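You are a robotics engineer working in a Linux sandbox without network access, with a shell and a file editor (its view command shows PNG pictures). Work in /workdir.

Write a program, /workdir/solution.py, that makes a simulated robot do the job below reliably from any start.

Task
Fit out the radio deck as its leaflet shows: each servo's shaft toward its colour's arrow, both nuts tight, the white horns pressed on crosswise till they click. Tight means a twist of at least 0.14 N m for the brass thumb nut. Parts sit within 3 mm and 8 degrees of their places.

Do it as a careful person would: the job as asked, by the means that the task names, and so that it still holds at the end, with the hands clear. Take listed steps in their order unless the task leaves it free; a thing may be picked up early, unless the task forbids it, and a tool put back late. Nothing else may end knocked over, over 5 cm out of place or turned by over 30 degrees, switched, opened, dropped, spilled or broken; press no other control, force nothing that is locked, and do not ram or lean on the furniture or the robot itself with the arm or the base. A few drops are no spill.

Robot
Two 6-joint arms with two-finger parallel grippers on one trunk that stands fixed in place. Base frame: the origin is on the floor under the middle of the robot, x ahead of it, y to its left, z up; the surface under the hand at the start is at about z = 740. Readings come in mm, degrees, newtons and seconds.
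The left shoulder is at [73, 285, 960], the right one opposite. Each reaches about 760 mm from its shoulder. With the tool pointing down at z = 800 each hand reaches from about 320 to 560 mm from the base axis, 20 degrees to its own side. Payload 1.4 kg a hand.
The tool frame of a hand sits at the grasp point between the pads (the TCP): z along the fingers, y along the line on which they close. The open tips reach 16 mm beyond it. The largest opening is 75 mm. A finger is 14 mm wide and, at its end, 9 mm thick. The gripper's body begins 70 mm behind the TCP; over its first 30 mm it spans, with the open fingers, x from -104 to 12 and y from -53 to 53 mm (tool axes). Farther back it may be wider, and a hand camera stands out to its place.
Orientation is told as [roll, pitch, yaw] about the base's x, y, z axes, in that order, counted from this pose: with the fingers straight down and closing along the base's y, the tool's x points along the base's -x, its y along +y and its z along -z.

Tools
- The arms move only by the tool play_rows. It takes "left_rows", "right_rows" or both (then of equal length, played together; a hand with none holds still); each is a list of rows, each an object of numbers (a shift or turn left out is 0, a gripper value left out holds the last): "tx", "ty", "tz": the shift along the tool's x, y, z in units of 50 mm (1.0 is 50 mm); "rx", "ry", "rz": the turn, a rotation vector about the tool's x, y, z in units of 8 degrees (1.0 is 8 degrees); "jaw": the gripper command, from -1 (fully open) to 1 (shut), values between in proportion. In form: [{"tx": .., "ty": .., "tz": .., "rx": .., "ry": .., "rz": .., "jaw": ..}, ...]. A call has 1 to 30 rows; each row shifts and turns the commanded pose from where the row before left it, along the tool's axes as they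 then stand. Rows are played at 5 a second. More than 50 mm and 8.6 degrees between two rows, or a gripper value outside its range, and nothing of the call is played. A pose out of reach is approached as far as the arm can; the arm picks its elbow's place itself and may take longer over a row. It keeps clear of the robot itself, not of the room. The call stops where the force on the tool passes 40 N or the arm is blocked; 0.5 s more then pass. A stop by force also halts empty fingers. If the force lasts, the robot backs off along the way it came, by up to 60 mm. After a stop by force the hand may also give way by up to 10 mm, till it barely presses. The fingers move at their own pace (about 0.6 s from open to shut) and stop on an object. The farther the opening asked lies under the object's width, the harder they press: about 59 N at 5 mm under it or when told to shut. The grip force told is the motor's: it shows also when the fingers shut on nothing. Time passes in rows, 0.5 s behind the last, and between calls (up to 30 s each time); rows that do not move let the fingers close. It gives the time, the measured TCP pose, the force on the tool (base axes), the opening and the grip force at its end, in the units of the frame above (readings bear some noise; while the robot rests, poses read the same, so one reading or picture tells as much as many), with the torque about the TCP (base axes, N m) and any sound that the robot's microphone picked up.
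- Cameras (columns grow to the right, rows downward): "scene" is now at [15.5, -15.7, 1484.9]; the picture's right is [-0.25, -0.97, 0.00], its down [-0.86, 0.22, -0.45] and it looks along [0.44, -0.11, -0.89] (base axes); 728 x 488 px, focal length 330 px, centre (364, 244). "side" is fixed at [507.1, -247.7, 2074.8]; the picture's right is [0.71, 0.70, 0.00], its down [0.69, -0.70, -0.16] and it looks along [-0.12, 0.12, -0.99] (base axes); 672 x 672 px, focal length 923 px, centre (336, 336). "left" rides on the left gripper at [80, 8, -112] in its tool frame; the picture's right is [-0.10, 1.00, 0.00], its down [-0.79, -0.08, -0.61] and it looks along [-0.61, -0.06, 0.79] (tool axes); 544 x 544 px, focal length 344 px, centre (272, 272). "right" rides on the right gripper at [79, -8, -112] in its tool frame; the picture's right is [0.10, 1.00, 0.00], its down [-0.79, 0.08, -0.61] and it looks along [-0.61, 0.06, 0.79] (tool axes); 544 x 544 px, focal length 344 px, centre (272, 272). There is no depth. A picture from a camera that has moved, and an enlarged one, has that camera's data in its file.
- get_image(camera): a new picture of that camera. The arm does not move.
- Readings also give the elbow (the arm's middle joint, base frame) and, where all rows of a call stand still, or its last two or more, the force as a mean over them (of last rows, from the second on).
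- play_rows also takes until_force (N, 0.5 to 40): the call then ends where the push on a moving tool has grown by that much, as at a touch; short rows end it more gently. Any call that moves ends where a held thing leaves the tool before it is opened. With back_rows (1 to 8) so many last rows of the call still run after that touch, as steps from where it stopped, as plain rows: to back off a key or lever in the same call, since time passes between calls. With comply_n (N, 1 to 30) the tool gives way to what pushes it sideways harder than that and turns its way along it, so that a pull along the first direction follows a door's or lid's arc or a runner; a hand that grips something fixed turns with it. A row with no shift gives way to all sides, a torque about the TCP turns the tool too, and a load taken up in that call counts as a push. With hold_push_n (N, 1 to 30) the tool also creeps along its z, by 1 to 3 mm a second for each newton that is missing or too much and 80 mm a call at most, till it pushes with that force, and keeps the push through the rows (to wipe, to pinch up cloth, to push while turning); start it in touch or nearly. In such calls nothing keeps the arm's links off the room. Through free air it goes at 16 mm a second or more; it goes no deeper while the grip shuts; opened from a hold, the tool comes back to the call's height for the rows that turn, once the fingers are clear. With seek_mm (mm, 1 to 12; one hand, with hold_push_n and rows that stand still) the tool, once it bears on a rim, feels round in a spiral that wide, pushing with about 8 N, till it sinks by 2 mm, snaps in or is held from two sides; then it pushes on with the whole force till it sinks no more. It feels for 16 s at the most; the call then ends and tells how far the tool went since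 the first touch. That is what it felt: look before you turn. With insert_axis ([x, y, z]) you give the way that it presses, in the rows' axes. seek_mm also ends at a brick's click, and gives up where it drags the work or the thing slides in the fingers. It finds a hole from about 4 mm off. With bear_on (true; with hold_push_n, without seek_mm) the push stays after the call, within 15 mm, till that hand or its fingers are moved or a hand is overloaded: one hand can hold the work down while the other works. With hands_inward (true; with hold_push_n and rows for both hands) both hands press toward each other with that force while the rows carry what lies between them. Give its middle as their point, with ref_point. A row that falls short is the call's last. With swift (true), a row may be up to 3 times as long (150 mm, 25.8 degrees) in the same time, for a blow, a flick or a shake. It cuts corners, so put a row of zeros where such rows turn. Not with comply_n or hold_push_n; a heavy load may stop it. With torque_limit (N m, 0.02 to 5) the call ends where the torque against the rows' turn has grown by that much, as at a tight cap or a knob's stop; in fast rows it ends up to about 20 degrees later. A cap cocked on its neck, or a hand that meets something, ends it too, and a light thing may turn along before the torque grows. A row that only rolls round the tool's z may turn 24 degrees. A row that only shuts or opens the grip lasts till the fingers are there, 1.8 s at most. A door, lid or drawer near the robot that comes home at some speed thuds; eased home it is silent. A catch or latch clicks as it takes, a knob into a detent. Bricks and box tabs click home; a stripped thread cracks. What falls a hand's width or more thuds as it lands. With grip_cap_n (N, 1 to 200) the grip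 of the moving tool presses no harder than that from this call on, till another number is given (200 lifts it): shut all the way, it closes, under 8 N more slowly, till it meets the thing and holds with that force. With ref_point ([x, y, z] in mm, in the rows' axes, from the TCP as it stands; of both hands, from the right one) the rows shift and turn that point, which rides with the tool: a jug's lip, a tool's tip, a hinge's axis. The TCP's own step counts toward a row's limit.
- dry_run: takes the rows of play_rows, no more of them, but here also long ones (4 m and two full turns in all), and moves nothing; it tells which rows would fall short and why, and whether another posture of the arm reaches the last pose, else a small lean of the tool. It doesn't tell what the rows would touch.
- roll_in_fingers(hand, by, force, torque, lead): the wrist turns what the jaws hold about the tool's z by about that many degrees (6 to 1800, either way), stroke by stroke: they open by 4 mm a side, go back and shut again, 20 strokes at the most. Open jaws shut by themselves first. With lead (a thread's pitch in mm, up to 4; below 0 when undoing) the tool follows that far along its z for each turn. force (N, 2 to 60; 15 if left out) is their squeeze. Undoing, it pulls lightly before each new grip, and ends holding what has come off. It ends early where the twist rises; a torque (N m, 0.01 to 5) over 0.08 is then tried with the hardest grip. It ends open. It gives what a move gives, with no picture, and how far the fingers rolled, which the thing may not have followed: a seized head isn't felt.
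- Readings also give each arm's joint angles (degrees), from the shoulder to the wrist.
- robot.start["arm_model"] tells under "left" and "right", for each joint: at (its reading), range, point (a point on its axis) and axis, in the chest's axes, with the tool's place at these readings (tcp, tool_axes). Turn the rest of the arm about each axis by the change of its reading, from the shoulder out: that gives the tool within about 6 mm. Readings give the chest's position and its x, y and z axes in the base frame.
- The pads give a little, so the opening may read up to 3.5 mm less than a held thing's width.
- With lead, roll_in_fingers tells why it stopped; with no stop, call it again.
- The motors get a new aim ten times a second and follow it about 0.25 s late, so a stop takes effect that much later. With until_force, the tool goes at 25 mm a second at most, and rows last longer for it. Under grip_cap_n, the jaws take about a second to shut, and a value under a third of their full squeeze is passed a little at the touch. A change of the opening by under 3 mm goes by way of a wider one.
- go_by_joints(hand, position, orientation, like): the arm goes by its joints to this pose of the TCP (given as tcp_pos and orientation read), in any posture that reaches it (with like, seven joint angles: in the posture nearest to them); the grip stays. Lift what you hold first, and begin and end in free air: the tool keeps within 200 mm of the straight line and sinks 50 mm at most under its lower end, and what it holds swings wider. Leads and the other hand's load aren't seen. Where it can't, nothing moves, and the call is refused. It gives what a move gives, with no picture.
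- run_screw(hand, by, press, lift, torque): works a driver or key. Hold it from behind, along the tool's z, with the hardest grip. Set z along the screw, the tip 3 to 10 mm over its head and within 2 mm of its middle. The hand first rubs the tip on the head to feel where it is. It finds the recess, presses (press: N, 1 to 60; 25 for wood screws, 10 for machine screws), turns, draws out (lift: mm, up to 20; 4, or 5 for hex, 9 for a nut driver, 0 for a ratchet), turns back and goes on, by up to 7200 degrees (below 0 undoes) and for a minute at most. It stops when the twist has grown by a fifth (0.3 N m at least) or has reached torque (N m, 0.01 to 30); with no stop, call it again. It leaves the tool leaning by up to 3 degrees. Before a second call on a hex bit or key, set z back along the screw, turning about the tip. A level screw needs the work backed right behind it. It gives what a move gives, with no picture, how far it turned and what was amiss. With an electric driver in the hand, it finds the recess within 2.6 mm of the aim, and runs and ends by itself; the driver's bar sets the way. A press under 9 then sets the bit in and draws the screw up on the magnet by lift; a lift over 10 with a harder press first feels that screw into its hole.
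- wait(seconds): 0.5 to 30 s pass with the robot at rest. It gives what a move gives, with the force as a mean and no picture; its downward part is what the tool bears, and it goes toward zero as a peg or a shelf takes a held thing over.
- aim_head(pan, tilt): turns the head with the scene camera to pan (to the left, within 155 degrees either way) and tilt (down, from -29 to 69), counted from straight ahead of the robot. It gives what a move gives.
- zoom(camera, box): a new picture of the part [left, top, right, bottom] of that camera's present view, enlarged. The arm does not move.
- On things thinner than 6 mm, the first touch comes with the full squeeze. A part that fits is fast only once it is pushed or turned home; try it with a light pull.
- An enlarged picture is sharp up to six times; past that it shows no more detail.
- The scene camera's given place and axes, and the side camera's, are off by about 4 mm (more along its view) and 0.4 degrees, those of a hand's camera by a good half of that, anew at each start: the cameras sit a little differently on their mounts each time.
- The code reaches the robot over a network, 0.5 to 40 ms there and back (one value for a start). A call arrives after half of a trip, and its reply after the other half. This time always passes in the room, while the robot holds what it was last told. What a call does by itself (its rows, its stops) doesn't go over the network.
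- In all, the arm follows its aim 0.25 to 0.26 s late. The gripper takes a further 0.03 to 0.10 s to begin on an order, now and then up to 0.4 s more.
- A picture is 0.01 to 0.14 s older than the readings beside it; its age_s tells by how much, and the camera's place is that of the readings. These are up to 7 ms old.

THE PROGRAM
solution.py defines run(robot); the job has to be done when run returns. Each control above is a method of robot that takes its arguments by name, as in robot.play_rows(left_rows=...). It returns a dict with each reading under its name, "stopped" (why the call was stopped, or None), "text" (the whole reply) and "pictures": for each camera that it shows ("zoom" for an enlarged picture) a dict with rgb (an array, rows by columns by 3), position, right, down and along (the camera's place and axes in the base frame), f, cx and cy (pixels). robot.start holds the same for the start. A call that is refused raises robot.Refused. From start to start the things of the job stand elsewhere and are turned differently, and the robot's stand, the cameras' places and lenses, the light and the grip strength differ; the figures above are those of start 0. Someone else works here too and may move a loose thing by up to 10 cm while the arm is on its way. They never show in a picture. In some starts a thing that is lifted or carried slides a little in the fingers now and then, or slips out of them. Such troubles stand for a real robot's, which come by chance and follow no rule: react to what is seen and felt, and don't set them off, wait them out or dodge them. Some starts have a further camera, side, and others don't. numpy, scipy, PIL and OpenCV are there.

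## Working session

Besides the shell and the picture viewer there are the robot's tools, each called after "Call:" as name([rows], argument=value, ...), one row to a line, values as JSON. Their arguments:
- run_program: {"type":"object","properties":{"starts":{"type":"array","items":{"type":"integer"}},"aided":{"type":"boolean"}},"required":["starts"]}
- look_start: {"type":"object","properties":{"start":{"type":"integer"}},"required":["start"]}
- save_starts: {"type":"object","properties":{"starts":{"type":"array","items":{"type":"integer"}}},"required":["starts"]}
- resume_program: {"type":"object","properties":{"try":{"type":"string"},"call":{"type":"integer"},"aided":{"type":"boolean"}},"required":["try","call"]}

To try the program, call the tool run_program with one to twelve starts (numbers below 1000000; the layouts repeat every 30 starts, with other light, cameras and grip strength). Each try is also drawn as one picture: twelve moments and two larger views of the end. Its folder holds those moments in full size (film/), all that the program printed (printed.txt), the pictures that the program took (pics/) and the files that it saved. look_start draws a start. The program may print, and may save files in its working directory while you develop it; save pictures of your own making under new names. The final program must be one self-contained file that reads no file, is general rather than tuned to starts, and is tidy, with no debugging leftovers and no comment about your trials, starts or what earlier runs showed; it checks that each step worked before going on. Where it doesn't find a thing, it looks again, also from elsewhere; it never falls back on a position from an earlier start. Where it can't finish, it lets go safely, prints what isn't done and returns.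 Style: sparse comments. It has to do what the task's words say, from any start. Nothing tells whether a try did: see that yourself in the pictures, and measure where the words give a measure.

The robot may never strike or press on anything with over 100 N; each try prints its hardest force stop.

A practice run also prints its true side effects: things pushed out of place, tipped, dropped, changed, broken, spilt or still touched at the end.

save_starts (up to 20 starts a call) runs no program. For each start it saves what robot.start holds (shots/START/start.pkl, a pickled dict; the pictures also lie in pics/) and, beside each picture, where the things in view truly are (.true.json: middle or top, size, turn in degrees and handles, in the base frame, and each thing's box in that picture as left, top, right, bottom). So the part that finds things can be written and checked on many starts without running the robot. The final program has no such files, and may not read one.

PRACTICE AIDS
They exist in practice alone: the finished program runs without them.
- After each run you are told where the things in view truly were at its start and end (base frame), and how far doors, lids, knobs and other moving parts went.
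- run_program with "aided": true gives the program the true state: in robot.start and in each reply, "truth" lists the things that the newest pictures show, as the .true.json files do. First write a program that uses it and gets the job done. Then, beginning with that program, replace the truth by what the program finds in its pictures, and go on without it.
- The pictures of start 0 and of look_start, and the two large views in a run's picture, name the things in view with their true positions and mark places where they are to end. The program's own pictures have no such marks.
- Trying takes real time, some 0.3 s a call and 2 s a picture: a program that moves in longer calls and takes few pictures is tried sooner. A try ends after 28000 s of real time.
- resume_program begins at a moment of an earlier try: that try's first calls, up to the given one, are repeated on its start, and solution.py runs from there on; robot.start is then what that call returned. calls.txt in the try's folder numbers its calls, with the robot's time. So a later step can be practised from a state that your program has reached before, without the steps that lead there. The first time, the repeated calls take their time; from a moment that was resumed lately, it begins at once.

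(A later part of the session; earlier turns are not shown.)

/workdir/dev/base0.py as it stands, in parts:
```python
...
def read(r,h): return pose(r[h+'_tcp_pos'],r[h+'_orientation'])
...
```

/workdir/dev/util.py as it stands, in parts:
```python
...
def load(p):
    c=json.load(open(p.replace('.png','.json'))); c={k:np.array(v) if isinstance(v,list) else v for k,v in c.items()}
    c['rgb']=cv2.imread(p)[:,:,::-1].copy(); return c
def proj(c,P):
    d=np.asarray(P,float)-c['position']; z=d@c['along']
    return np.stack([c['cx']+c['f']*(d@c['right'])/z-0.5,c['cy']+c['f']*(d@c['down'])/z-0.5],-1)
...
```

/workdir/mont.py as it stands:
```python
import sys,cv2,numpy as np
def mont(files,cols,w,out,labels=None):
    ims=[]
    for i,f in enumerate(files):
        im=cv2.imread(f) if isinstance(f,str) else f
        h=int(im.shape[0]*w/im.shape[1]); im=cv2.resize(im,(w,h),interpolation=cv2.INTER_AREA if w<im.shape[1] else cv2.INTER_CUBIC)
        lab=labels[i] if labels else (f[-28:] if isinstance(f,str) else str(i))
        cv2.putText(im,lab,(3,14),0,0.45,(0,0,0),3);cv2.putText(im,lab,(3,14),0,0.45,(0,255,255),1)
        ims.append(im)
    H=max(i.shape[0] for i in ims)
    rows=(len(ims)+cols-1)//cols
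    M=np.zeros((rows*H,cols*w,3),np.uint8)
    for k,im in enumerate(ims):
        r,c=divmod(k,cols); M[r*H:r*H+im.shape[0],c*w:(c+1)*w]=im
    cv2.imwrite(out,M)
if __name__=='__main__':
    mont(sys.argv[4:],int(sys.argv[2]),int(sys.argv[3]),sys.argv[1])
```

View /workdir/tmp/g2.png

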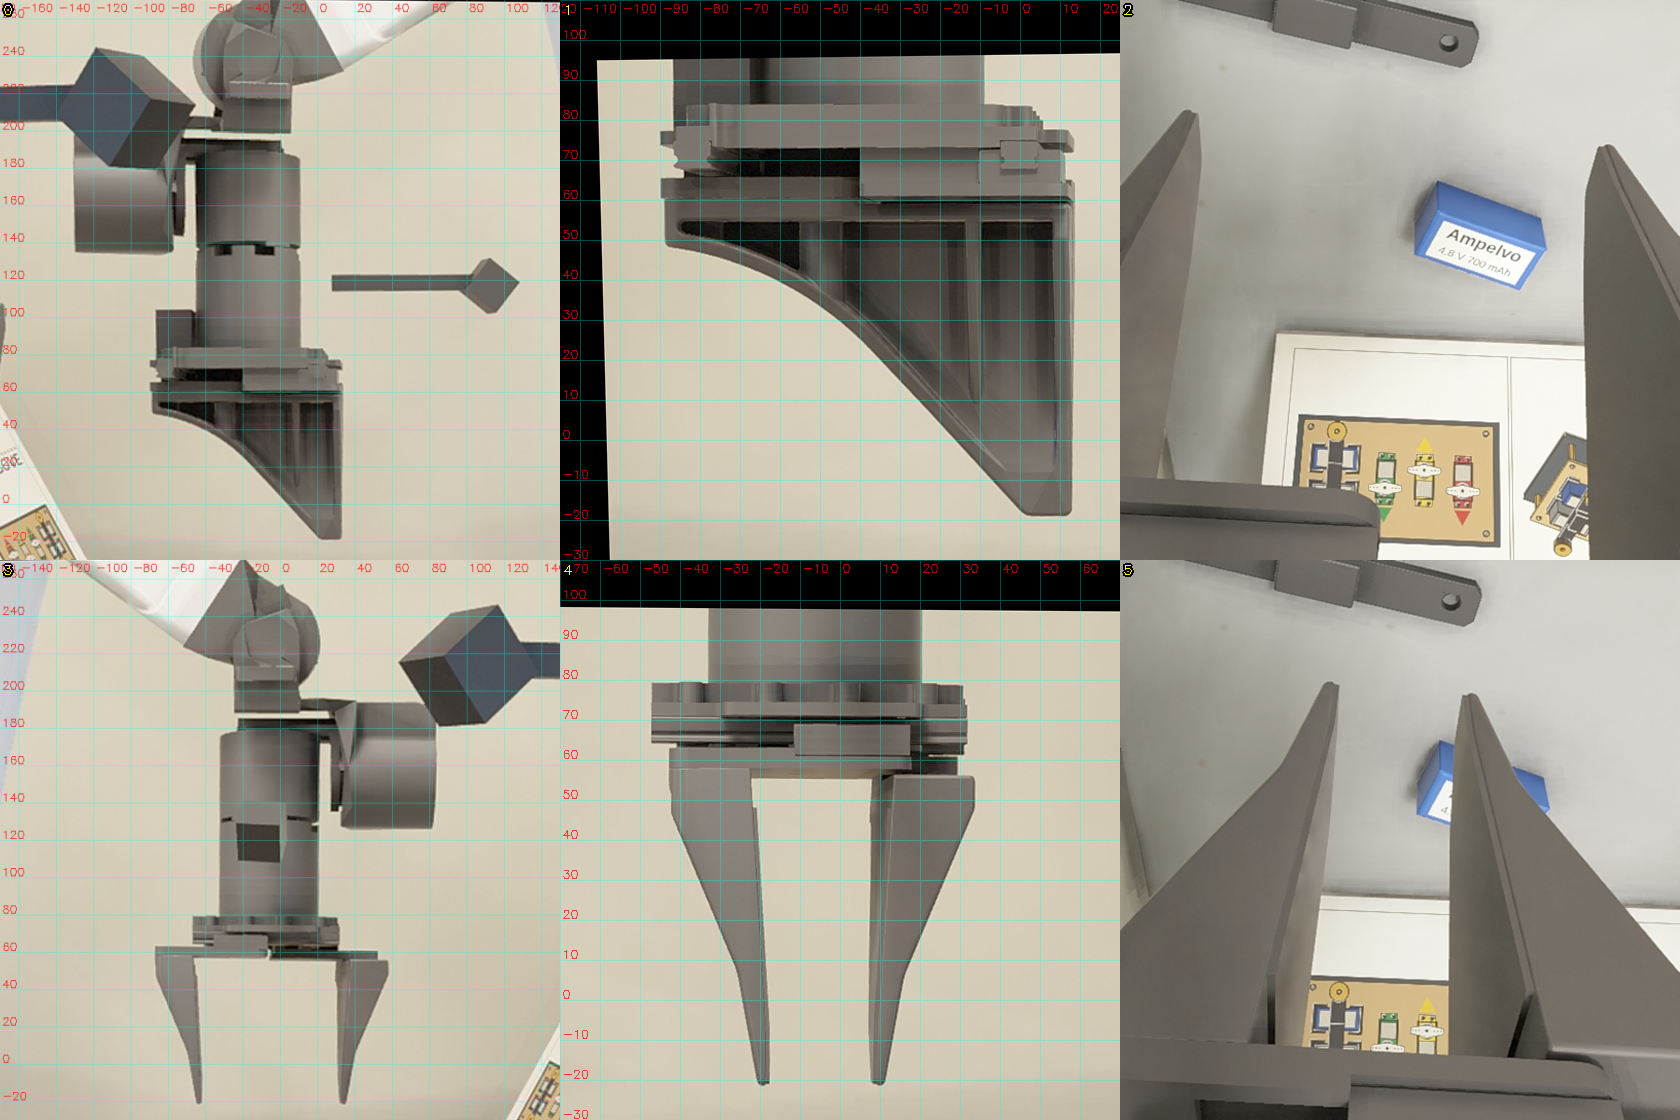

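```bash
cd /workdir
mkdir -p src; cat > src/a_geom.py <<'E'
"""Fits out the radio deck: servos, receiver and battery, strap, thumb nuts, horns."""
import itertools

import cv2
import numpy as np
from scipy.optimize import least_squares
from scipy.spatial import ConvexHull
from scipy.spatial.transform import Rotation

TABLE = 740.0
DOWN = np.diag([-1.0, 1.0, -1.0])


# ---------------------------------------------------------------- poses

def frame(p=(0, 0, 0), R=np.eye(3)):
    T = np.eye(4)
    T[:3, :3], T[:3, 3] = R, p
    return T


def turn(axis, degrees):
    return cv2.Rodrigues(np.radians(degrees) * np.asarray(axis, float))[0]


def flat(x=0.0, y=0.0, z=0.0, yaw=0.0):
    return frame((x, y, z), turn((0, 0, 1), yaw))


def inv(T):
    return frame(-T[:3, :3].T @ T[:3, 3], T[:3, :3].T)


def apply(T, P):
    return np.asarray(P, float) @ T[:3, :3].T + T[:3, 3]


def step(v):
    """The pose for a shift (mm) and a rotation vector (degrees)."""
    return frame(v[:3], turn(v[3:], 1))


def offset(T):
    return np.r_[T[:3, 3], Rotation.from_matrix(T[:3, :3]).as_rotvec(degrees=True)]


def shifted(T, d):
    return frame(T[:3, 3] + d, T[:3, :3])


def raised(T, dz):
    return shifted(T, (0, 0, dz))


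def yaw_of(T):
    return np.degrees(np.arctan2(T[1, 0] - T[0, 1], T[0, 0] + T[1, 1]))


def tilt_of(T):
    return np.degrees(np.arccos(np.clip(abs(T[2, 2]), 0, 1)))


def wrap(a, period=360):
    return (a + period / 2) % period - period / 2


def norm(v):
    return np.linalg.norm(v, axis=-1)


# ---------------------------------------------------------------- shapes

class Solid:
    """A convex piece. tone: +1 lighter, -1 darker than its surroundings, 0 either, None unseen."""

    def __init__(self, points, colour=None, tone=0, mark=False):
        self.points = np.asarray(points, float)
        self.colour, self.tone, self.mark = colour, tone, mark
        hull = ConvexHull(self.points)
        eq = hull.equations
        self.planes = eq[np.unique(eq.round(4), axis=0, return_index=True)[1]]
        edges = []
        for i, corners in enumerate(hull.simplices):
            for k, j in enumerate(hull.neighbors[i]):
                if j > i and eq[i, :3] @ eq[j, :3] < 0.9999:
                    a, b = self.points[np.delete(corners, k)]
                    edges.append([a, b, eq[i, :3], eq[j, :3]])
        self.edges = np.array(edges)
        self.middle = self.points.mean(0)

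    def span(self, origin, rays, margin=0.0):
        """Where the rays enter and leave it, in multiples of their length."""
        n, d = self.planes[:, :3], self.planes[:, 3] - margin
        slope = rays @ n.T
        slope[np.abs(slope) < 1e-9] = 1e-9
        t = -(n @ origin + d) / slope
        return np.where(slope < 0, t, -np.inf).max(1), np.where(slope > 0, t, np.inf).min(1)

    def gap(self, P):
        return (P @ self.planes[:, :3].T + self.planes[:, 3]).max(-1)


def rect(w, h, x=0.0, y=0.0):
    return np.array([[-w, -h], [w, -h], [w, h], [-w, h]]) / 2 + (x, y)


def disc(r, x=0.0, y=0.0, n=20):
    a = np.arange(n) * 2 * np.pi / n
    return np.c_[x + r * np.cos(a), y + r * np.sin(a)]


def loft(*layers, **look):
    return Solid(np.vstack([np.c_[outline, np.full(len(outline), z)] for outline, z in layers]), **look)


def prism(outline, z0, z1, **look):
    return loft((outline, z0), (outline, z1), **look)


def mark(outline, z, **look):
    return prism(outline, z, z + 0.04, mark=True, **look)


def mirrored(quarter):
    return np.vstack([np.multiply(quarter, s) for s in ((1, 1), (1, -1), (-1, 1), (-1, -1))])
E
cat > src/b_models.py <<'E'


SLOTS = {"green": (12.0, 1), "yellow": (-30.0, -1), "red": (-72.0, 1)}
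BED_X, BED_Y, STUD_Y = 68.5, 19.0, 48.0
DECK_TOP, STUD_TOP = 40.0, 82.0


def deck_shape():
    top = DECK_TOP
    shape = [prism(rect(224, 130), 0, 8, colour="black", tone=None),
             prism(rect(210, 120), top - 4, top, colour="wood"),
             mark(rect(40, 18, BED_X, -BED_Y), top, colour="blue", tone=-1),
             mark(rect(40, 18, BED_X, BED_Y), top)]
    for colour, (x, side) in SLOTS.items():
        shape.append(mark(rect(21.2, 41.2, x), top, colour="dark", tone=-1))
        shape.append(mark([(x - 9, 30 * side), (x + 9, 30 * side), (x, 46 * side)], top, colour=colour))
    for side in (-1, 1):
        shape.append(loft((disc(3, BED_X, side * STUD_Y, 12), top), (disc(3, BED_X, side * STUD_Y, 12), STUD_TOP - 2),
                          (disc(1.8, BED_X, side * STUD_Y, 12), STUD_TOP), tone=None))
        for end in (-1, 1):
            x, y = BED_X + 26.2 * end, side * BED_Y
            shape.append(prism(rect(3, 31, x, y), top, top + 6, colour="black", tone=None))
            for edge in (-1, 1):
                shape.append(prism(rect(12.5, 3, x - 7.7 * end, y + 14.2 * edge), top, top + 6, colour="black", tone=None))
    return shape


def servo_shape(colour):
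    shape = [loft((rect(20, 40), 6.5), (rect(20, 40), 35), (rect(18, 38), 36), colour=colour),
             prism(rect(19.8, 39.8), 0.5, 6.5, colour="black", tone=-1),
             prism(disc(8, 0, 10), 36, 39, colour="black", tone=-1),
             loft((disc(2.9, 0, 10, 12), 39), (disc(2.9, 0, 10, 12), 43.5), (disc(1.3, 0, 10, 12), 46), tone=None),
             mark(rect(17, 17, 0, -9.4), 36, colour="white", tone=1),
             mark(rect(10.3, 5.5, 0, -13), 36.05, colour="black", tone=-1)]
    for end in (-1, 1):
        shape.append(prism(rect(18, 7, 0, 23.5 * end), 26, 28.5, colour=colour))
        shape += [mark(disc(2.3, x, 23.5 * end, 10), 28.9, colour="black", tone=-1) for x in (-5, 5)]
    return shape


def box_shape(colour):
    return [loft((rect(48, 24), 0.5), (rect(48, 24), 22.8), (rect(45.6, 21.6), 24), colour=colour),
            mark(rect(40, 18), 24, colour="white", tone=1)]


def strap_shape():
    return [prism(mirrored([(8, 55), (5, 58)]), 0, 5, colour="black", tone=-1),
            prism(rect(16, 28), 5, 14, colour="black", tone=-1),
            *[mark(disc(3.3, 0, y, 12), 5, tone=None) for y in (-STUD_Y, STUD_Y)]]


def horn_shape():
    return [prism(mirrored([(0.6, 6.2), (16.4, 3.3), (17.6, 2.5), (18, 1.3)]), 6.5, 9.5, colour="white", tone=1),
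            prism(disc(5.7), 0, 6.5, tone=None),
            mark(disc(1.8, n=10), 9.5, tone=-1)]


def nut_shape():
    return [loft((disc(10.1, n=24), 0), (disc(10.7, n=24), 0.8), (disc(10.7, n=24), 9.2), (disc(10.2, n=24), 10),
                 colour="brass"),
            mark(disc(4.9, n=14), 10, tone=0)]


def finger_shape(side):
    """In the tool's frame, with the pad at y = 0."""
    def piece(*layers):
        return Solid([(x, y * side, z) for z, x0, x1, y0, y1 in layers for x in (x0, x1) for y in (y0, y1)], tone=-1)
    knee = (-12, -32, 6, 0.3, 7.5)
    return [piece((16, -6, 6, 0, 2.6), knee), piece(knee, (-52, -68, 6, 2, 21))]


DECK = deck_shape()
FINGERS = {side: finger_shape(side) for side in (-1, 1)}
PALM = [prism(rect(108, 130, -46), -200, -53, tone=None)]
E
cat > src/c_vision.py <<'E'


# ---------------------------------------------------------------- pictures

class View:
    """One picture; pose is the camera's place in the room, screens are (shape, pose in the camera) in front."""

    def __init__(self, picture, pose=None, screens=()):
        self.rgb = picture["rgb"]
        self.f, self.centre = picture["f"], np.array([picture["cx"], picture["cy"]]) - 0.5
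        self.size = np.array(self.rgb.shape[1::-1])
        axes = np.c_[picture["right"], picture["down"], picture["along"]]
        self.told = frame(picture["position"], Rotation.from_matrix(axes).as_matrix())
        self.pose = self.told if pose is None else pose
        self.screens = list(screens)
        self.smooth = cv2.GaussianBlur(np.sqrt(self.rgb.astype(np.float32) * 255), (0, 0), 0.7)

    def pixels(self, P):
        return self.centre + self.f * P[..., :2] / np.maximum(P[..., 2:], 1.0)

    def rays(self, uv):
        uv = np.asarray(uv, float)
        return np.concatenate([(uv - self.centre) / self.f, np.ones(uv.shape[:-1] + (1,))], -1)

    def ground(self, uv, z):
        d = self.rays(uv) @ self.pose[:3, :3].T
        return self.pose[:3, 3] + d * (z - self.pose[2, 3]) / np.minimum(d[..., 2:], -0.05)

    def inside(self, uv, border=2):
        return ((uv >= border) & (uv < self.size - 1 - border)).all(-1)


def hidden(P, shape, T, margin):
    """Which of the camera-frame points P lie behind the shape at pose T."""
    eye, rays = inv(T)[:3, 3], P @ T[:3, :3]
    out = np.zeros(len(P), bool)
    for solid in shape:
        if not solid.mark and len(P):
            near, far = solid.span(eye, rays, margin)
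            out |= (near < far) & (near < 0.999) & (far > 0)
    return out


def outline(view, shape, T, screens, spacing=4.0):
    """Points on the visible contours of a shape, with their inward normals in the picture and their tones."""
    eye = inv(T)[:3, 3]
    A, B, inner, tones = [], [], [], []
    for solid in shape:
        if solid.tone is not None:
            a, b, n1, n2 = solid.edges.transpose(1, 0, 2)
            rim = (((eye - a) * n1).sum(1) > 0) != (((eye - a) * n2).sum(1) > 0)
            A.append(a[rim]), B.append(b[rim])
            inner.append(np.tile(solid.middle, (rim.sum(), 1))), tones.append(np.full(rim.sum(), solid.tone))
    A, B, inner, tones = map(np.concatenate, (A, B, inner, tones))
    depth = np.maximum(np.minimum(apply(T, A)[:, 2], apply(T, B)[:, 2]), 80)
    length = norm(np.cross(B - A, A - eye)) / norm(A - eye) * view.f / depth
    count = np.where(length > 1.0, np.ceil(length / spacing), 0).astype(int)
    i = np.repeat(np.arange(len(A)), count)
    t = (np.arange(len(i)) - np.repeat(np.cumsum(count) - count, count) + 0.5) / count[i]
    P = A[i] + t[:, None] * (B - A)[i]
    Q = apply(T, P)
    keep = view.inside(view.pixels(Q), 3) & (Q[:, 2] > 30)
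    keep[keep] = ~hidden(Q[keep], shape, T, -0.15)
    for other, pose in screens:
        keep[keep] = ~hidden(Q[keep], other, pose, 0.7)
    i, P = i[keep], P[keep]
    uv = view.pixels(apply(T, P))
    along = view.pixels(apply(T, P + (B - A)[i] / norm(B - A)[i, None])) - uv
    normal = along[:, ::-1] * (1, -1) / norm(along)[:, None]
    toward = inner[i] - P
    inward = view.pixels(apply(T, P + toward / norm(toward)[:, None])) - uv
    normal *= np.where((normal * inward).sum(1) < 0, -1, 1)[:, None]
    return P, normal, tones[i]


def edge_candidates(view, uv, normal, tones, reach, keep=4):
    """The strongest edges across each contour point: their distances (px) and weights."""
    s = np.arange(-reach - 2, reach + 3, dtype=np.float32)
    line = uv[:, None] + s[:, None] * normal[:, None]
    profile = 0
    for k in (-1.2, 0, 1.2):
        at = (line + k * (normal[:, ::-1] * (1, -1))[:, None]).astype(np.float32)
        profile = profile + cv2.remap(view.smooth, at[..., 0], at[..., 1], cv2.INTER_LINEAR,
                                      borderMode=cv2.BORDER_REPLICATE) / 3
    change = profile[:, 2:] - profile[:, :-2]
    g = norm(change)
    left, mid, right = g[:, :-2], g[:, 1:-1], g[:, 2:]
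    peak = (mid >= left) & (mid > right) & (mid > 4) & (change.sum(2)[:, 1:-1] * tones[:, None] >= 0)
    where = s[2:-2] + 0.5 * (left - right) / np.minimum(left - 2 * mid + right, -1e-3)
    weight = np.where(peak, mid ** 2 / (mid ** 2 + 18.0 ** 2), 0)
    best = np.argsort(-weight, axis=1)[:, :keep]
    return np.take_along_axis(where, best, 1), np.take_along_axis(weight, best, 1)


def fit_edges(view, shape, T0, sigma, reach, screens=(), start=None):
    """Refines a pose in the camera's frame. sigma: how far it may lie from T0, along and about its own axes.

    Gives the pose, the share of its contour that was found, and what the picture tells of it (6 x 6)."""
    prior = np.diag(1 / np.asarray(sigma, float) ** 2)
    T = T0 if start is None else start
    screens = view.screens + list(screens)
    reach = max(3.0, reach * view.f / T[2, 3])
    while True:
        P, normal, tones = outline(view, shape, T, screens)
        if len(P) < 8:
            return T, 0.0, np.zeros((6, 6))
        uv0 = view.pixels(apply(T, P))
        where, weight = edge_candidates(view, uv0, normal, tones, int(np.ceil(reach)))
        final = reach <= 3.0
        for width in np.geomspace(reach * 0.6, 0.7 if final else reach * 0.25, 5):
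            Q = apply(T, P)
            uv = view.pixels(Q)
            d = where - ((uv - uv0) * normal).sum(1)[:, None]
            like = weight * np.exp(-0.5 * (d / width) ** 2)
            like /= like.sum(1, keepdims=True) + 0.15
            w = like.sum(1)
            r = (like * d).sum(1) / (w + 1e-9)
            g = np.c_[normal * view.f, -((uv - view.centre) * normal).sum(1)] / Q[:, 2:] @ T[:3, :3]
            J = np.c_[g, np.radians(np.cross(P, g))]
            w = w * min(1.0, 40 / len(P)) / max(0.5, 0.5 * width) ** 2
            H = J.T @ (J * w[:, None])
            T = T @ step(np.linalg.solve(H + prior, J.T @ (w * r) - prior @ offset(inv(T0) @ T)))
        if final:
            return T, float(((np.abs(d) < 1.3) & (weight > 0.1)).any(1).mean()), H
        reach = max(3.0, reach * 0.45)
E
cat > dev/dv.py <<'E'
import sys,glob,pickle,json,os,time
sys.path.insert(0,'/workdir'); sys.path.insert(0,'/workdir/dev')
exec(''.join(open(f).read() for f in sorted(glob.glob('/workdir/src/[a-y]_*.py'))))
from mont import mont
from util import load
np.set_printoptions(precision=2,suppress=True,linewidth=170)
def draw(view,items,im=None,scale=1):
    if im is None: im=cv2.resize(view.rgb[:,:,::-1].copy(),None,fx=scale,fy=scale,interpolation=cv2.INTER_CUBIC)
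    for it in items:
        shape,T=it[:2]; col=it[2] if len(it)>2 else (255,0,255)
        P,n,t=outline(view,shape,T,[s for s in view.screens if s[0] is not shape],spacing=3)
        for u,v in (view.pixels(apply(T,P))+0.5)*scale: cv2.circle(im,(int(u),int(v)),0 if scale<2 else 1,col,-1)
    return im
def rpose(r,h): return frame(r[h+'_tcp_pos'],Rotation.from_euler('xyz',r[h+'_orientation'],degrees=True).as_matrix()@DOWN)
def hand_screens(M,w): return [(FINGERS[s],inv(M)@flat(0,s*w/2)) for s in (-1,1)]+[(PALM,inv(M))]
E
cat > dev/t1.py <<'E'
from dv import *
D=flat(325,-170,740,-90); out={}
for st in (2,32,62,7):
    L=pickle.load(open(f'/workdir/runs/004_start{st}/log.pkl','rb')); ims=[]; res=[]
    for h,r,p in L:
        v=View(p); Tr=rpose(r,h); M=inv(Tr)@v.told; v.screens=hand_screens(M,75)
        best=None; t0=time.time()
        for rx,ry in itertools.product((-4,-2,0,2,4),repeat=2):
            C=frame(Tr[:3,3],turn((rx,ry,0),1)@Tr[:3,:3])@M
            T,s,H=fit_edges(v,DECK,inv(C)@D,[20,20,10,4,4,4],9)
            if best is None or s>best[1]: best=(T,s,H)
        T,s,H=fit_edges(v,DECK,best[0],[20,20,10,4,4,4],2)
        Tt=D@inv(T)@inv(M); e=np.r_[Tt[:3,3]-Tr[:3,3],Rotation.from_matrix(Tt[:3,:3]@Tr[:3,:3].T).as_rotvec(degrees=True)]
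        print(st,np.round(r['right_joint angles']).astype(int),'%.2f'%s,e,np.sqrt(np.diag(np.linalg.inv(H+1e-6*np.eye(6))))[[0,2,3]]) if st in(2,32) else None
        ims.append(draw(v,[(DECK,T)]+[(a,b,(0,255,0)) for a,b in v.screens[:2]])[:380]); res.append((r,v.told,T,s,H))
    out[st]=res
    if st==2: mont(ims[:8],4,450,'/workdir/tmp/d1.png')
pickle.dump(out,open('/workdir/tmp/err1.pkl','wb'))
E
cd dev; time python3 t1.py
```

```text
2 [20 28  0 92 59 90 20] 0.98 [ 0.99 -1.17 -0.68 -1.94 -0.24 -2.69] [0.08 0.21 0.36]
2 [20 25  0 81 74 90 20] 1.00 [ 2.26 -1.65 -1.66 -1.89 -0.19 -2.72] [0.13 0.34 0.55]
2 [28 39  0 80 61 90 27] 1.00 [ 0.59 -2.23 -1.68 -2.16  0.29 -2.7 ] [0.14 0.29 0.48]
2 [ 9 30  0 95 55 90  9] 1.00 [-0.28  0.42 -1.42 -1.74  0.53 -2.65] [0.15 0.25 0.41]
2 [ 40  25   0 102  53  90 -50] 0.98 [ 0.02 -6.02  0.68 -2.05 -1.2  -2.95] [0.19 0.29 0.37]
2 [  6  12   0 120  48  90  76] 1.00 [ 2.3  -1.48 -1.72 -1.68  0.24 -2.38] [0.17 0.3  0.32]
2 [ 34  24   0  90  67  90 -11] 0.99 [-0.08 -3.7   0.28 -1.83 -1.42 -3.01] [0.19 0.43 0.49]
2 [  9  11   0 106  63  90  54] 1.00 [ 1.19 -0.33 -1.82 -1.9   0.32 -2.35] [0.15 0.35 0.47]
2 [12 47  0 60 88 85 29] 0.99 [ 3.74 -0.57 -2.16 -2.67  0.7  -2.06] [0.13 0.28 0.58]
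2 [ 47  -6   0 134  40 117  61] 0.94 [ 0.84 -1.81 -1.47 -0.31 -1.51 -2.41] [0.13 0.24 0.15]
2 [ 16   2   0 124  36  80  33] 0.98 [-1.75 -1.83 -2.13 -1.32  0.79 -2.99] [0.09 0.22 0.24]
2 [ 31  26   0  94  71 112  52] 0.92 [ 3.56  0.3  -1.25 -1.13 -1.96 -2.05] [0.16 0.3  0.26]
2 [13 35  0 61 77 97 30] 0.00 [ 0.  0.  0. -4. -4.  0.] [1000. 1000. 1000.]
2 [44 43  0 54 80 99 12] 1.00 [-1.48 -1.46 -2.45 -1.62 -1.74 -2.81] [0.52 2.62 1.25]
2 [ -2 -11   0 121  61  95  55] 0.96 [-0.59 -1.64 -2.58 -0.78  0.08 -2.48] [0.28 0.71 0.45]
2 [ 24  14   0 112  48  98  41] 0.96 [ 0.12 -1.51 -0.98 -1.4  -0.48 -2.92] [0.08 0.19 0.23]
32 [19 28  0 93 59 90 19] 0.99 [ 0.69 -1.15 -2.71 -2.08 -0.28 -2.25] [0.08 0.2  0.34]
32 [19 25  0 81 74 90 19] 1.00 [ 1.08 -1.31 -3.28 -2.07 -0.1  -2.23] [0.13 0.34 0.54]
32 [27 40  0 78 62 90 27] 0.99 [ 0.94 -1.53 -3.52 -2.14  0.01 -2.2 ] [0.14 0.31 0.5 ]
32 [ 9 30  0 94 56 90  9] 1.00 [-0.52  0.07 -3.04 -1.9   0.29 -2.22] [0.15 0.25 0.42]
32 [ 40  25   0 101  53  90 -50] 0.98 [-0.97 -5.22 -1.89 -2.15 -1.18 -2.39] [0.18 0.29 0.36]
32 [  6  12   0 120  48  90  75] 0.99 [ 2.32 -0.92 -4.06 -1.94  0.17 -1.87] [0.17 0.29 0.31]
32 [ 34  24   0  90  66  90 -10] 0.99 [-0.65 -2.94 -2.4  -2.1  -1.   -2.47] [0.23 0.49 0.48]
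32 [  9  11   0 106  62  90  54] 1.00 [ 1.57 -0.9  -3.84 -2.14  0.31 -1.89] [0.14 0.33 0.46]
32 [11 47  0 60 88 85 29] 0.98 [ 3.37 -0.79 -4.23 -2.73  0.37 -1.66] [0.13 0.27 0.58]
32 [ 47  -5   0 134  40 117  61] 0.95 [ 1.44 -1.56 -2.78 -0.73 -1.63 -1.98] [0.12 0.23 0.15]
32 [ 16   3   0 123  36  80  33] 0.98 [-0.78 -0.88 -4.25 -1.55  0.63 -2.57] [0.08 0.22 0.24]
32 [ 31  26   0  94  71 112  52] 0.96 [ 3.47 -0.32 -2.42 -1.49 -1.96 -1.55] [0.16 0.29 0.26]
32 [14 34  0 61 77 97 30] 0.21 [ 1.15 -1.49 -0.1   4.05  4.02 -0.57] [999.75 999.51 835.16]
32 [44 44  0 52 81 99 11] 1.00 [-3.42 -0.63 -4.01 -1.65 -2.22 -2.26] [0.54 2.6  1.25]
32 [ -1 -11   0 121  62  95  55] 0.96 [-0.19 -2.82 -4.44 -1.11 -0.05 -2.16] [0.27 0.7  0.44]
32 [ 24  15   0 112  48  98  42] 0.96 [ 0.6  -1.68 -2.73 -1.64 -0.62 -2.49] [0.08 0.18 0.22]
real	0m48.796s
user	0m48.054s
sys	0m0.772s
```

View /workdir/tmp/d1.png

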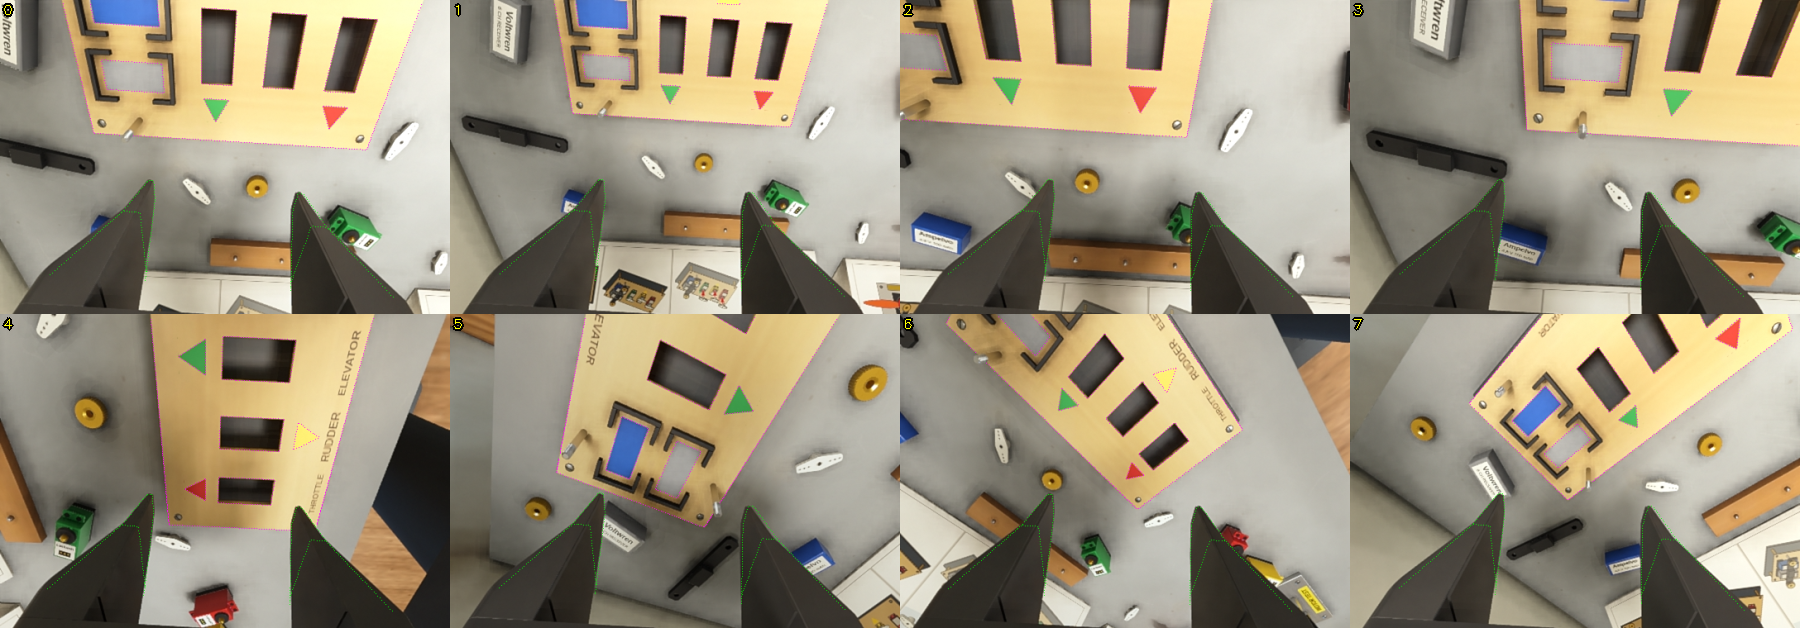

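```bash
cd /workdir; cat > src/d_kin.py <<'E'


# ---------------------------------------------------------------- arm geometry

BASE = {"right": np.array([60.0, -300.0, 960.0]), "left": np.array([60.0, 300.0, 960.0])}
SHOULDER, UPPER, FORE, CRANK, WRIST = 20.0, 264.0, 252.3, 13.76, 73.9
TOOL = np.array([43.8, 0.0, 166.5])
LOWEST = np.array([-148, -88, 2, -88, -88, -118])
HIGHEST = np.array([148, 118, 175, 88, 88, 118])


def forward(hand, q):
    """The tool's pose for joint angles counted as on the right arm, the fifth from its middle."""
    a, b = np.radians([q[1], q[1] + q[2] - CRANK])
    plane = turn((0, 0, 1), q[0])
    wrist = plane @ turn((0, 1, 0), q[1] + q[2] + q[3] - 180)
    R = wrist @ turn((1, 0, 0), -q[4]) @ turn((0, 0, 1), -q[5]) @ DOWN
    reach = [SHOULDER + UPPER * np.sin(a) + FORE * np.sin(b), 0, UPPER * np.cos(a) + FORE * np.cos(b)]
    return frame(BASE[hand] + plane @ reach - WRIST * wrist[:, 2] + R @ TOOL, R)


def joints(hand, T):
    """Joint angles for one pose or a stack of poses."""
    R = T[..., :3, :3]
    w = T[..., :3, 3] - R @ TOOL - BASE[hand]
    q1 = np.arctan2(w[..., 1], w[..., 0])
    out = np.stack([np.cos(q1), np.sin(q1), 0 * q1], -1)
    side = np.stack([-np.sin(q1), np.cos(q1), 0 * q1], -1)
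    z = R[..., 2]
    pitch = np.arctan2(-(z * out).sum(-1), -z[..., 2])
    q5 = -np.arcsin(np.clip((z * side).sum(-1), -1, 1))
    q6 = np.arctan2((R[..., 0] * side).sum(-1), (R[..., 1] * side).sum(-1))
    r = (w * out).sum(-1) - SHOULDER + WRIST * np.sin(pitch)
    h = w[..., 2] + WRIST * np.cos(pitch)
    bend = np.arccos(np.clip((r * r + h * h - UPPER ** 2 - FORE ** 2) / (2 * UPPER * FORE), -1, 1))
    q2 = np.arctan2(r, h) - np.arctan2(FORE * np.sin(bend), UPPER + FORE * np.cos(bend))
    q3 = bend + np.radians(CRANK)
    return np.degrees(np.stack([q1, q2, q3, np.pi + pitch - q2 - q3, q5, q6], -1))
E
cat > dev/t2.py <<'E'
from dv import *
out=pickle.load(open('/workdir/tmp/err1.pkl','rb')); D=flat(325,-170,740,-90)
for r,told,T,s,H in out[2][7:12]:
    Tr=rpose(r,'right'); q=joints('right',Tr); print(q-np.delete(r['right_joint angles'],2),offset(inv(Tr)@forward('right',q)),offset(inv(Tr)@told))
for st in out:
    obs=[o for o in out[st] if o[3]>0.9]
    M=frame(np.mean([(inv(rpose(o[0],'right'))@o[1])[:3,3] for o in obs],0),Rotation.from_matrix([(inv(rpose(o[0],'right'))@o[1])[:3,:3] for o in obs]).mean().as_matrix())
    qs=[joints('right',o[1]@inv(M)) for o in obs]
    def sag(q):
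        T=forward('right',q); r3=np.hypot(*(T[:2,3]-T[:2,:3]@[43.8,0,100]-BASE['right'][:2]))-20
        e=UPPER*np.sin(np.radians(q[1])); f=FORE*np.sin(np.radians(q[1]+q[2]-CRANK))
        return np.array([r3/400,(r3-e)/250,(r3-e-f)/100,np.sin(np.radians(q[4]))])
    def model(x,q,mode):
        dq=x[:6].copy()
        if 's' in mode: dq[1:5]+=x[12:16]*sag(q)
        T=forward('right',q+dq)
        if 'b' in mode: T=step(x[16:22])@T
        return T@step(x[6:12])@M
    for mode in ('','s','b','sb'):
        def res(x,raw=False):
            o_=[]
            for o,q in zip(obs,qs):
                e=offset(inv(o[2])@inv(model(x,q,mode))@D)
                if raw: 
                    Tt=D@inv(o[2])@inv(M); Tm=model(x,q,mode)@inv(M); o_.append(np.r_[Tt[:3,3]-Tm[:3,3],Rotation.from_matrix(Tt[:3,:3]@Tm[:3,:3].T).as_rotvec(degrees=True)])
                else: o_.append(np.linalg.cholesky(np.linalg.inv(np.linalg.inv(o[4])+np.diag([.3,.3,.3,.1,.1,.1])**2)).T@e)
            return np.array(o_) if raw else np.r_[np.concatenate(o_),x/np.r_[[3]*6,[2]*3,[1]*3,[2]*4,[5]*3,[3]*3]]
        f=least_squares(res,np.zeros(22)); print(st,mode,'cost %.0f'%(2*f.cost),f.x,'rms',res(f.x,1).std(0))
    if st==2: print(res(f.x,1))
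E
cd dev; python3 t2.py
```

```text
[  0.05  -0.1    0.01   0.04 -89.98  -0.05] [-0.  0. -0. -0. -0. -0.] [  79.73   -8.11 -112.07  -30.6   -27.8    81.13]
[  0.02   0.03  -0.03   0.1  -90.03   0.04] [-0.  0.  0. -0. -0. -0.] [  79.78   -8.62 -111.83  -30.61  -27.84   81.06]
[  0.08   0.01   0.07  -0.01 -89.99   0.03] [-0.  0. -0.  0. -0.  0.] [  79.65   -8.42 -112.45  -30.59  -27.77   81.11]
[  0.09  -0.02   0.08   0.01 -89.96   0.06] [ 0. -0.  0. -0. -0.  0.] [  79.92   -8.45 -112.5   -30.61  -27.73   81.04]
[  0.07   0.01  -0.01  -0.04 -89.99   0.08] [ 0. -0. -0.  0.  0. -0.] [  79.66   -8.73 -112.15  -30.56  -27.75   81.13]
2  cost 571 [ 0.06  0.12  0.89 -1.05  1.77  2.62  1.36  1.09 -3.84  0.44  0.51  0.08  0.    0.    0.    0.    0.    0.    0.    0.    0.    0.  ] rms [1.25 0.99 0.66 0.24 0.33 0.24]
2 s cost 345 [ 0.08  0.78 -0.19 -0.16  1.81  2.6   2.34  0.78 -1.41  0.2   0.23  0.14 -0.51  0.16  1.05  0.01  0.    0.    0.    0.    0.    0.  ] rms [1.   0.76 0.69 0.24 0.45 0.21]
2 b cost 250 [-2.42  1.06  0.45  0.12  1.93  3.02  1.15  0.14 -8.57  0.12 -0.01  0.31 -0.   -0.   -0.   -0.    2.    4.09 -5.64  0.54 -0.84  3.08] rms [0.85 0.68 0.56 0.23 0.32 0.21]
2 sb cost 181 [-2.89  0.43  0.4   0.36  1.9   3.02  1.21  0.19 -1.26  0.11 -0.28  0.3   0.56  0.1   1.06 -1.67  2.35  4.16  0.23  0.53 -0.98  3.53] rms [0.88 0.51 0.44 0.13 0.39 0.21]
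[[ 0.97 -0.07  0.25  0.02 -0.   -0.02]
 [ 1.73 -0.43 -0.66  0.1   0.09 -0.07]
 [ 0.29 -0.94 -0.36 -0.03  0.84 -0.06]
 [ 0.24  0.4  -0.54  0.02  0.35 -0.  ]
 [-0.59  0.   -0.25 -0.32 -0.18 -0.29]
 [ 0.12 -0.54  0.06  0.14 -0.19  0.28]
 [-0.08 -0.14  0.33  0.06 -0.53 -0.33]
 [-0.47  0.57 -0.18 -0.02  0.09  0.3 ]
 [ 1.33 -0.5  -0.34  0.09  0.77 -0.08]
 [-0.35  0.51 -0.47 -0.06 -0.15  0.09]
 [-0.57  0.69  0.55  0.1  -0.25  0.25]
 [ 0.94 -0.35 -0.51  0.19 -0.02 -0.01]
 [-1.22  0.39 -1.26 -0.21 -0.41 -0.15]
 [-1.49 -0.91 -0.51  0.15 -0.44  0.44]
 [-0.18 -0.31  0.02  0.04  0.01 -0.13]]
32  cost 400 [ 0.21  0.3   0.71 -0.79  1.99  2.42  0.89  1.59 -1.95  0.24  0.36 -0.04  0.    0.    0.    0.    0.    0.    0.    0.    0.    0.  ] rms [1.46 0.83 0.68 0.19 0.31 0.2 ]
32 s cost 198 [ 0.24  0.98 -0.46  0.11  2.05  2.42  1.81  1.28  0.52 -0.01  0.07  0.02 -0.55  0.26  0.94 -0.13  0.    0.    0.    0.    0.    0.  ] rms [1.2  0.65 0.59 0.19 0.41 0.18]
32 b cost 156 [-1.69  0.8   0.25  0.39  2.08  2.79  0.6   0.67 -6.07 -0.04 -0.05  0.18 -0.   -0.    0.   -0.    2.15  0.68 -7.29  0.28 -0.69  2.45] rms [0.93 0.73 0.46 0.17 0.28 0.18]
32 sb cost 114 [-1.7   0.45  0.26  0.59  2.06  2.74  0.85  0.72 -0.62 -0.05 -0.18  0.17  0.22 -0.13  0.94 -0.98  2.19  0.18 -3.25  0.21 -0.69  2.4 ] rms [0.99 0.64 0.41 0.11 0.35 0.18]
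62  cost 372 [ 0.14  0.18  0.86 -0.81  1.95  2.41 -0.77  1.71  0.12  0.04  0.38 -0.06  0.    0.    0.    0.    0.    0.    0.    0.    0.    0.  ] rms [1.52 0.81 0.64 0.19 0.34 0.18]
62 s cost 206 [ 0.16  0.52  0.11 -0.04  1.97  2.4  -0.02  1.48  2.61 -0.12  0.16 -0.02 -0.29  0.    1.03 -0.04  0.    0.    0.    0.    0.    0.  ] rms [1.28 0.64 0.65 0.18 0.43 0.17]
62 b cost 149 [-1.97  0.84  0.5   0.14  1.99  2.82 -1.14  0.71 -3.49 -0.16  0.05  0.18  0.   -0.   -0.   -0.    2.71 -0.33 -6.35  0.27 -0.84  2.75] rms [1.08 0.64 0.55 0.18 0.31 0.17]
62 sb cost 104 [-1.82  0.03  0.86  0.46  1.96  2.78 -0.99  0.75  1.76 -0.17 -0.1   0.16  0.47 -0.42  1.06 -0.99  2.6  -0.88 -3.21  0.17 -0.74  2.55] rms [1.06 0.57 0.46 0.08 0.38 0.17]
7  cost 198 [ 0.44  0.41  0.97 -1.74  1.48  2.3  -0.9  -0.01 -1.76 -0.09  0.15  0.26  0.    0.    0.    0.    0.    0.    0.    0.    0.    0.  ] rms [1.33 0.49 0.41 0.15 0.24 0.18]
7 s cost 120 [ 0.45 -0.39  0.85 -0.88  1.45  2.31 -0.75  0.05  2.66 -0.07 -0.1   0.25  0.4  -0.38  1.1  -1.02  0.    0.    0.    0.    0.    0.  ] rms [1.05 0.56 0.29 0.13 0.33 0.18]
7 b cost 150 [-0.76  0.64  0.43 -1.05  1.49  2.36 -1.29  0.12 -3.71 -0.06  0.08  0.24  0.    0.    0.   -0.    0.75  1.69 -5.39  0.22 -0.49  1.25] rms [0.97 0.6  0.27 0.17 0.24 0.18]
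7 sb cost 106 [-0.97 -0.09  0.86 -0.66  1.49  2.36 -1.26  0.11  1.68 -0.08 -0.12  0.24  0.51 -0.49  1.04 -1.23  0.92  1.74 -2.06  0.2  -0.53  1.46] rms [0.92 0.52 0.25 0.06 0.29 0.18]
```

```bash
cd /workdir
cat > dev/t3.py <<'E'
from dv import *
out=pickle.load(open('/workdir/tmp/err1.pkl','rb')); D=flat(325,-170,740,-90)
data=[]
for k,st in enumerate(out):
    obs=out[st]
    M=frame(np.mean([(inv(rpose(o[0],'right'))@o[1])[:3,3] for o in obs],0),Rotation.from_matrix([(inv(rpose(o[0],'right'))@o[1])[:3,:3] for o in obs]).mean().as_matrix())
    prev=frame([330,-200,900],DOWN)
    for o in obs:
        T=o[1]@inv(M); q=joints('right',T)
        near=frame(T[:3,3]*0.9+0.1*prev[:3,3],T[:3,:3]@turn(offset(inv(T)@prev)[3:],0.1))
        d=np.tanh((q-joints('right',near))/0.1); prev=T
        if o[3]>0.9: data.append((k,q,d,M,o,np.linalg.cholesky(np.linalg.inv(np.linalg.inv(o[4])+np.diag([.15,.15,.15,.05,.05,.05])**2)).T))
def sag(q):
    T=forward('right',q); r3=np.hypot(*(T[:2,3]-T[:2,:3]@[43.8,0,100]-BASE['right'][:2]))-20
    e=UPPER*np.sin(np.radians(q[1])); f=FORE*np.sin(np.radians(q[1]+q[2]-CRANK))
    return np.array([r3/400,(r3-e)/250,(r3-e-f)/100,np.sin(np.radians(q[4]))])
def model(x,k,q,d,M,mode):
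    y=x[40+k*12:52+k*12]; dq=y[:6].copy(); s=sag(q)
    if 's' in mode: dq[1:5]+=x[:4]*s
    if 'd' in mode: dq+=x[4:10]*d
    if 'g' in mode: dq[3:5]+=x[10:12]*np.tanh(s[2:]*10)
    if 'q' in mode: dq+=x[12:18]*(q-[20,20,90,60,0,20])/50
    T=forward('right',q+dq)
    if 'b' in mode: T=step(x[18:24])@T
    if 'w' in mode: T=T@frame(-TOOL)@step(np.r_[x[24:27],x[27:30]])@frame(TOOL)
    return T@step(y[6:12])@M
for mode in ('s','sd','sdg','sdq','sdb','sdw','sdqb'):
    def res(x,raw=False):
        o_=[]
        for k,q,d,M,o,Lc in data:
            C=model(x,k,q,d,M,mode)
            if raw: 
                Tt=D@inv(o[2])@inv(M); Tm=C@inv(M); o_.append(np.r_[Tt[:3,3]-Tm[:3,3],Rotation.from_matrix(Tt[:3,:3]@Tm[:3,:3].T).as_rotvec(degrees=True)])
            else: o_.append(Lc@offset(inv(o[2])@inv(C)@D))
        return np.array(o_) if raw else np.r_[np.concatenate(o_),x[:40]/3,x[40:]/np.tile([2]*6+[1.5]*3+[0.25]*3,4)]
    f=least_squares(res,np.zeros(88),max_nfev=5); print(mode,'cost %.0f'%(2*f.cost),f.x[:30][np.abs(f.x[:30])>1e-6],'rms',res(f.x,1).std(0))
print(f.x[40:].reshape(4,12))
E
cd dev; time python3 t3.py
```

```text
s cost 2786 [-0.26 -0.3   1.24 -0.36] rms [1.23 0.69 0.65 0.2  0.46 0.19]
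sd cost 1539 [-0.02  0.46  0.94 -0.74 -0.14 -0.02 -0.01 -0.09 -0.03 -0.11] rms [1.25 0.6  0.57 0.2  0.46 0.11]
sdg cost 1426 [-0.08  0.41  0.64 -0.27 -0.13 -0.03 -0.01 -0.08 -0.01 -0.11  0.09 -0.16] rms [1.21 0.62 0.56 0.2  0.46 0.11]
sdq cost 1392 [ 0.54 -0.03  1.2  -5.7  -0.11 -0.03 -0.03 -0.1  -0.04 -0.09 -0.21 -0.39 -0.    0.37  4.34 -0.07] rms [1.28 0.6  0.61 0.2  0.46 0.12]
sdb cost 1082 [ 0.29  0.31  0.76 -0.96 -0.1  -0.02  0.   -0.08 -0.05 -0.1   2.65  0.52 -3.1   0.26 -0.74  2.1 ] rms [1.05 0.48 0.46 0.14 0.39 0.11]
sdw cost 1526 [-0.02  0.41  0.98 -0.78 -0.14 -0.02 -0.01 -0.09 -0.03 -0.11  0.48  0.53  1.78 -0.09  0.04  2.33] rms [1.25 0.61 0.57 0.2  0.46 0.11]
sdqb cost 1037 [-0.02  0.37  1.04 -3.7  -0.1  -0.02  0.01 -0.08 -0.05 -0.07  0.16  0.15 -0.05  0.28  2.41 -0.15  2.54  0.21 -1.    0.22 -0.64  2.01] rms [1.03 0.47 0.44 0.14 0.39 0.11]
[[-1.43  0.35  0.32 -0.32  1.85  3.18  1.53  0.26 -1.76  0.29  0.17  0.04]
 [-1.29  0.51  0.18 -0.1   2.07  2.88  0.89  0.91  0.19  0.14  0.1   0.03]
 [-1.34  0.45  0.27 -0.07  2.05  2.86 -0.87  0.86  2.18 -0.14  0.15  0.03]
 [-1.04  0.84  0.25 -0.9   1.58  3.01 -1.01 -1.1   0.04 -0.31 -0.12  0.07]]
real	2m19.535s
user	2m22.490s
sys	0m0.136s
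```

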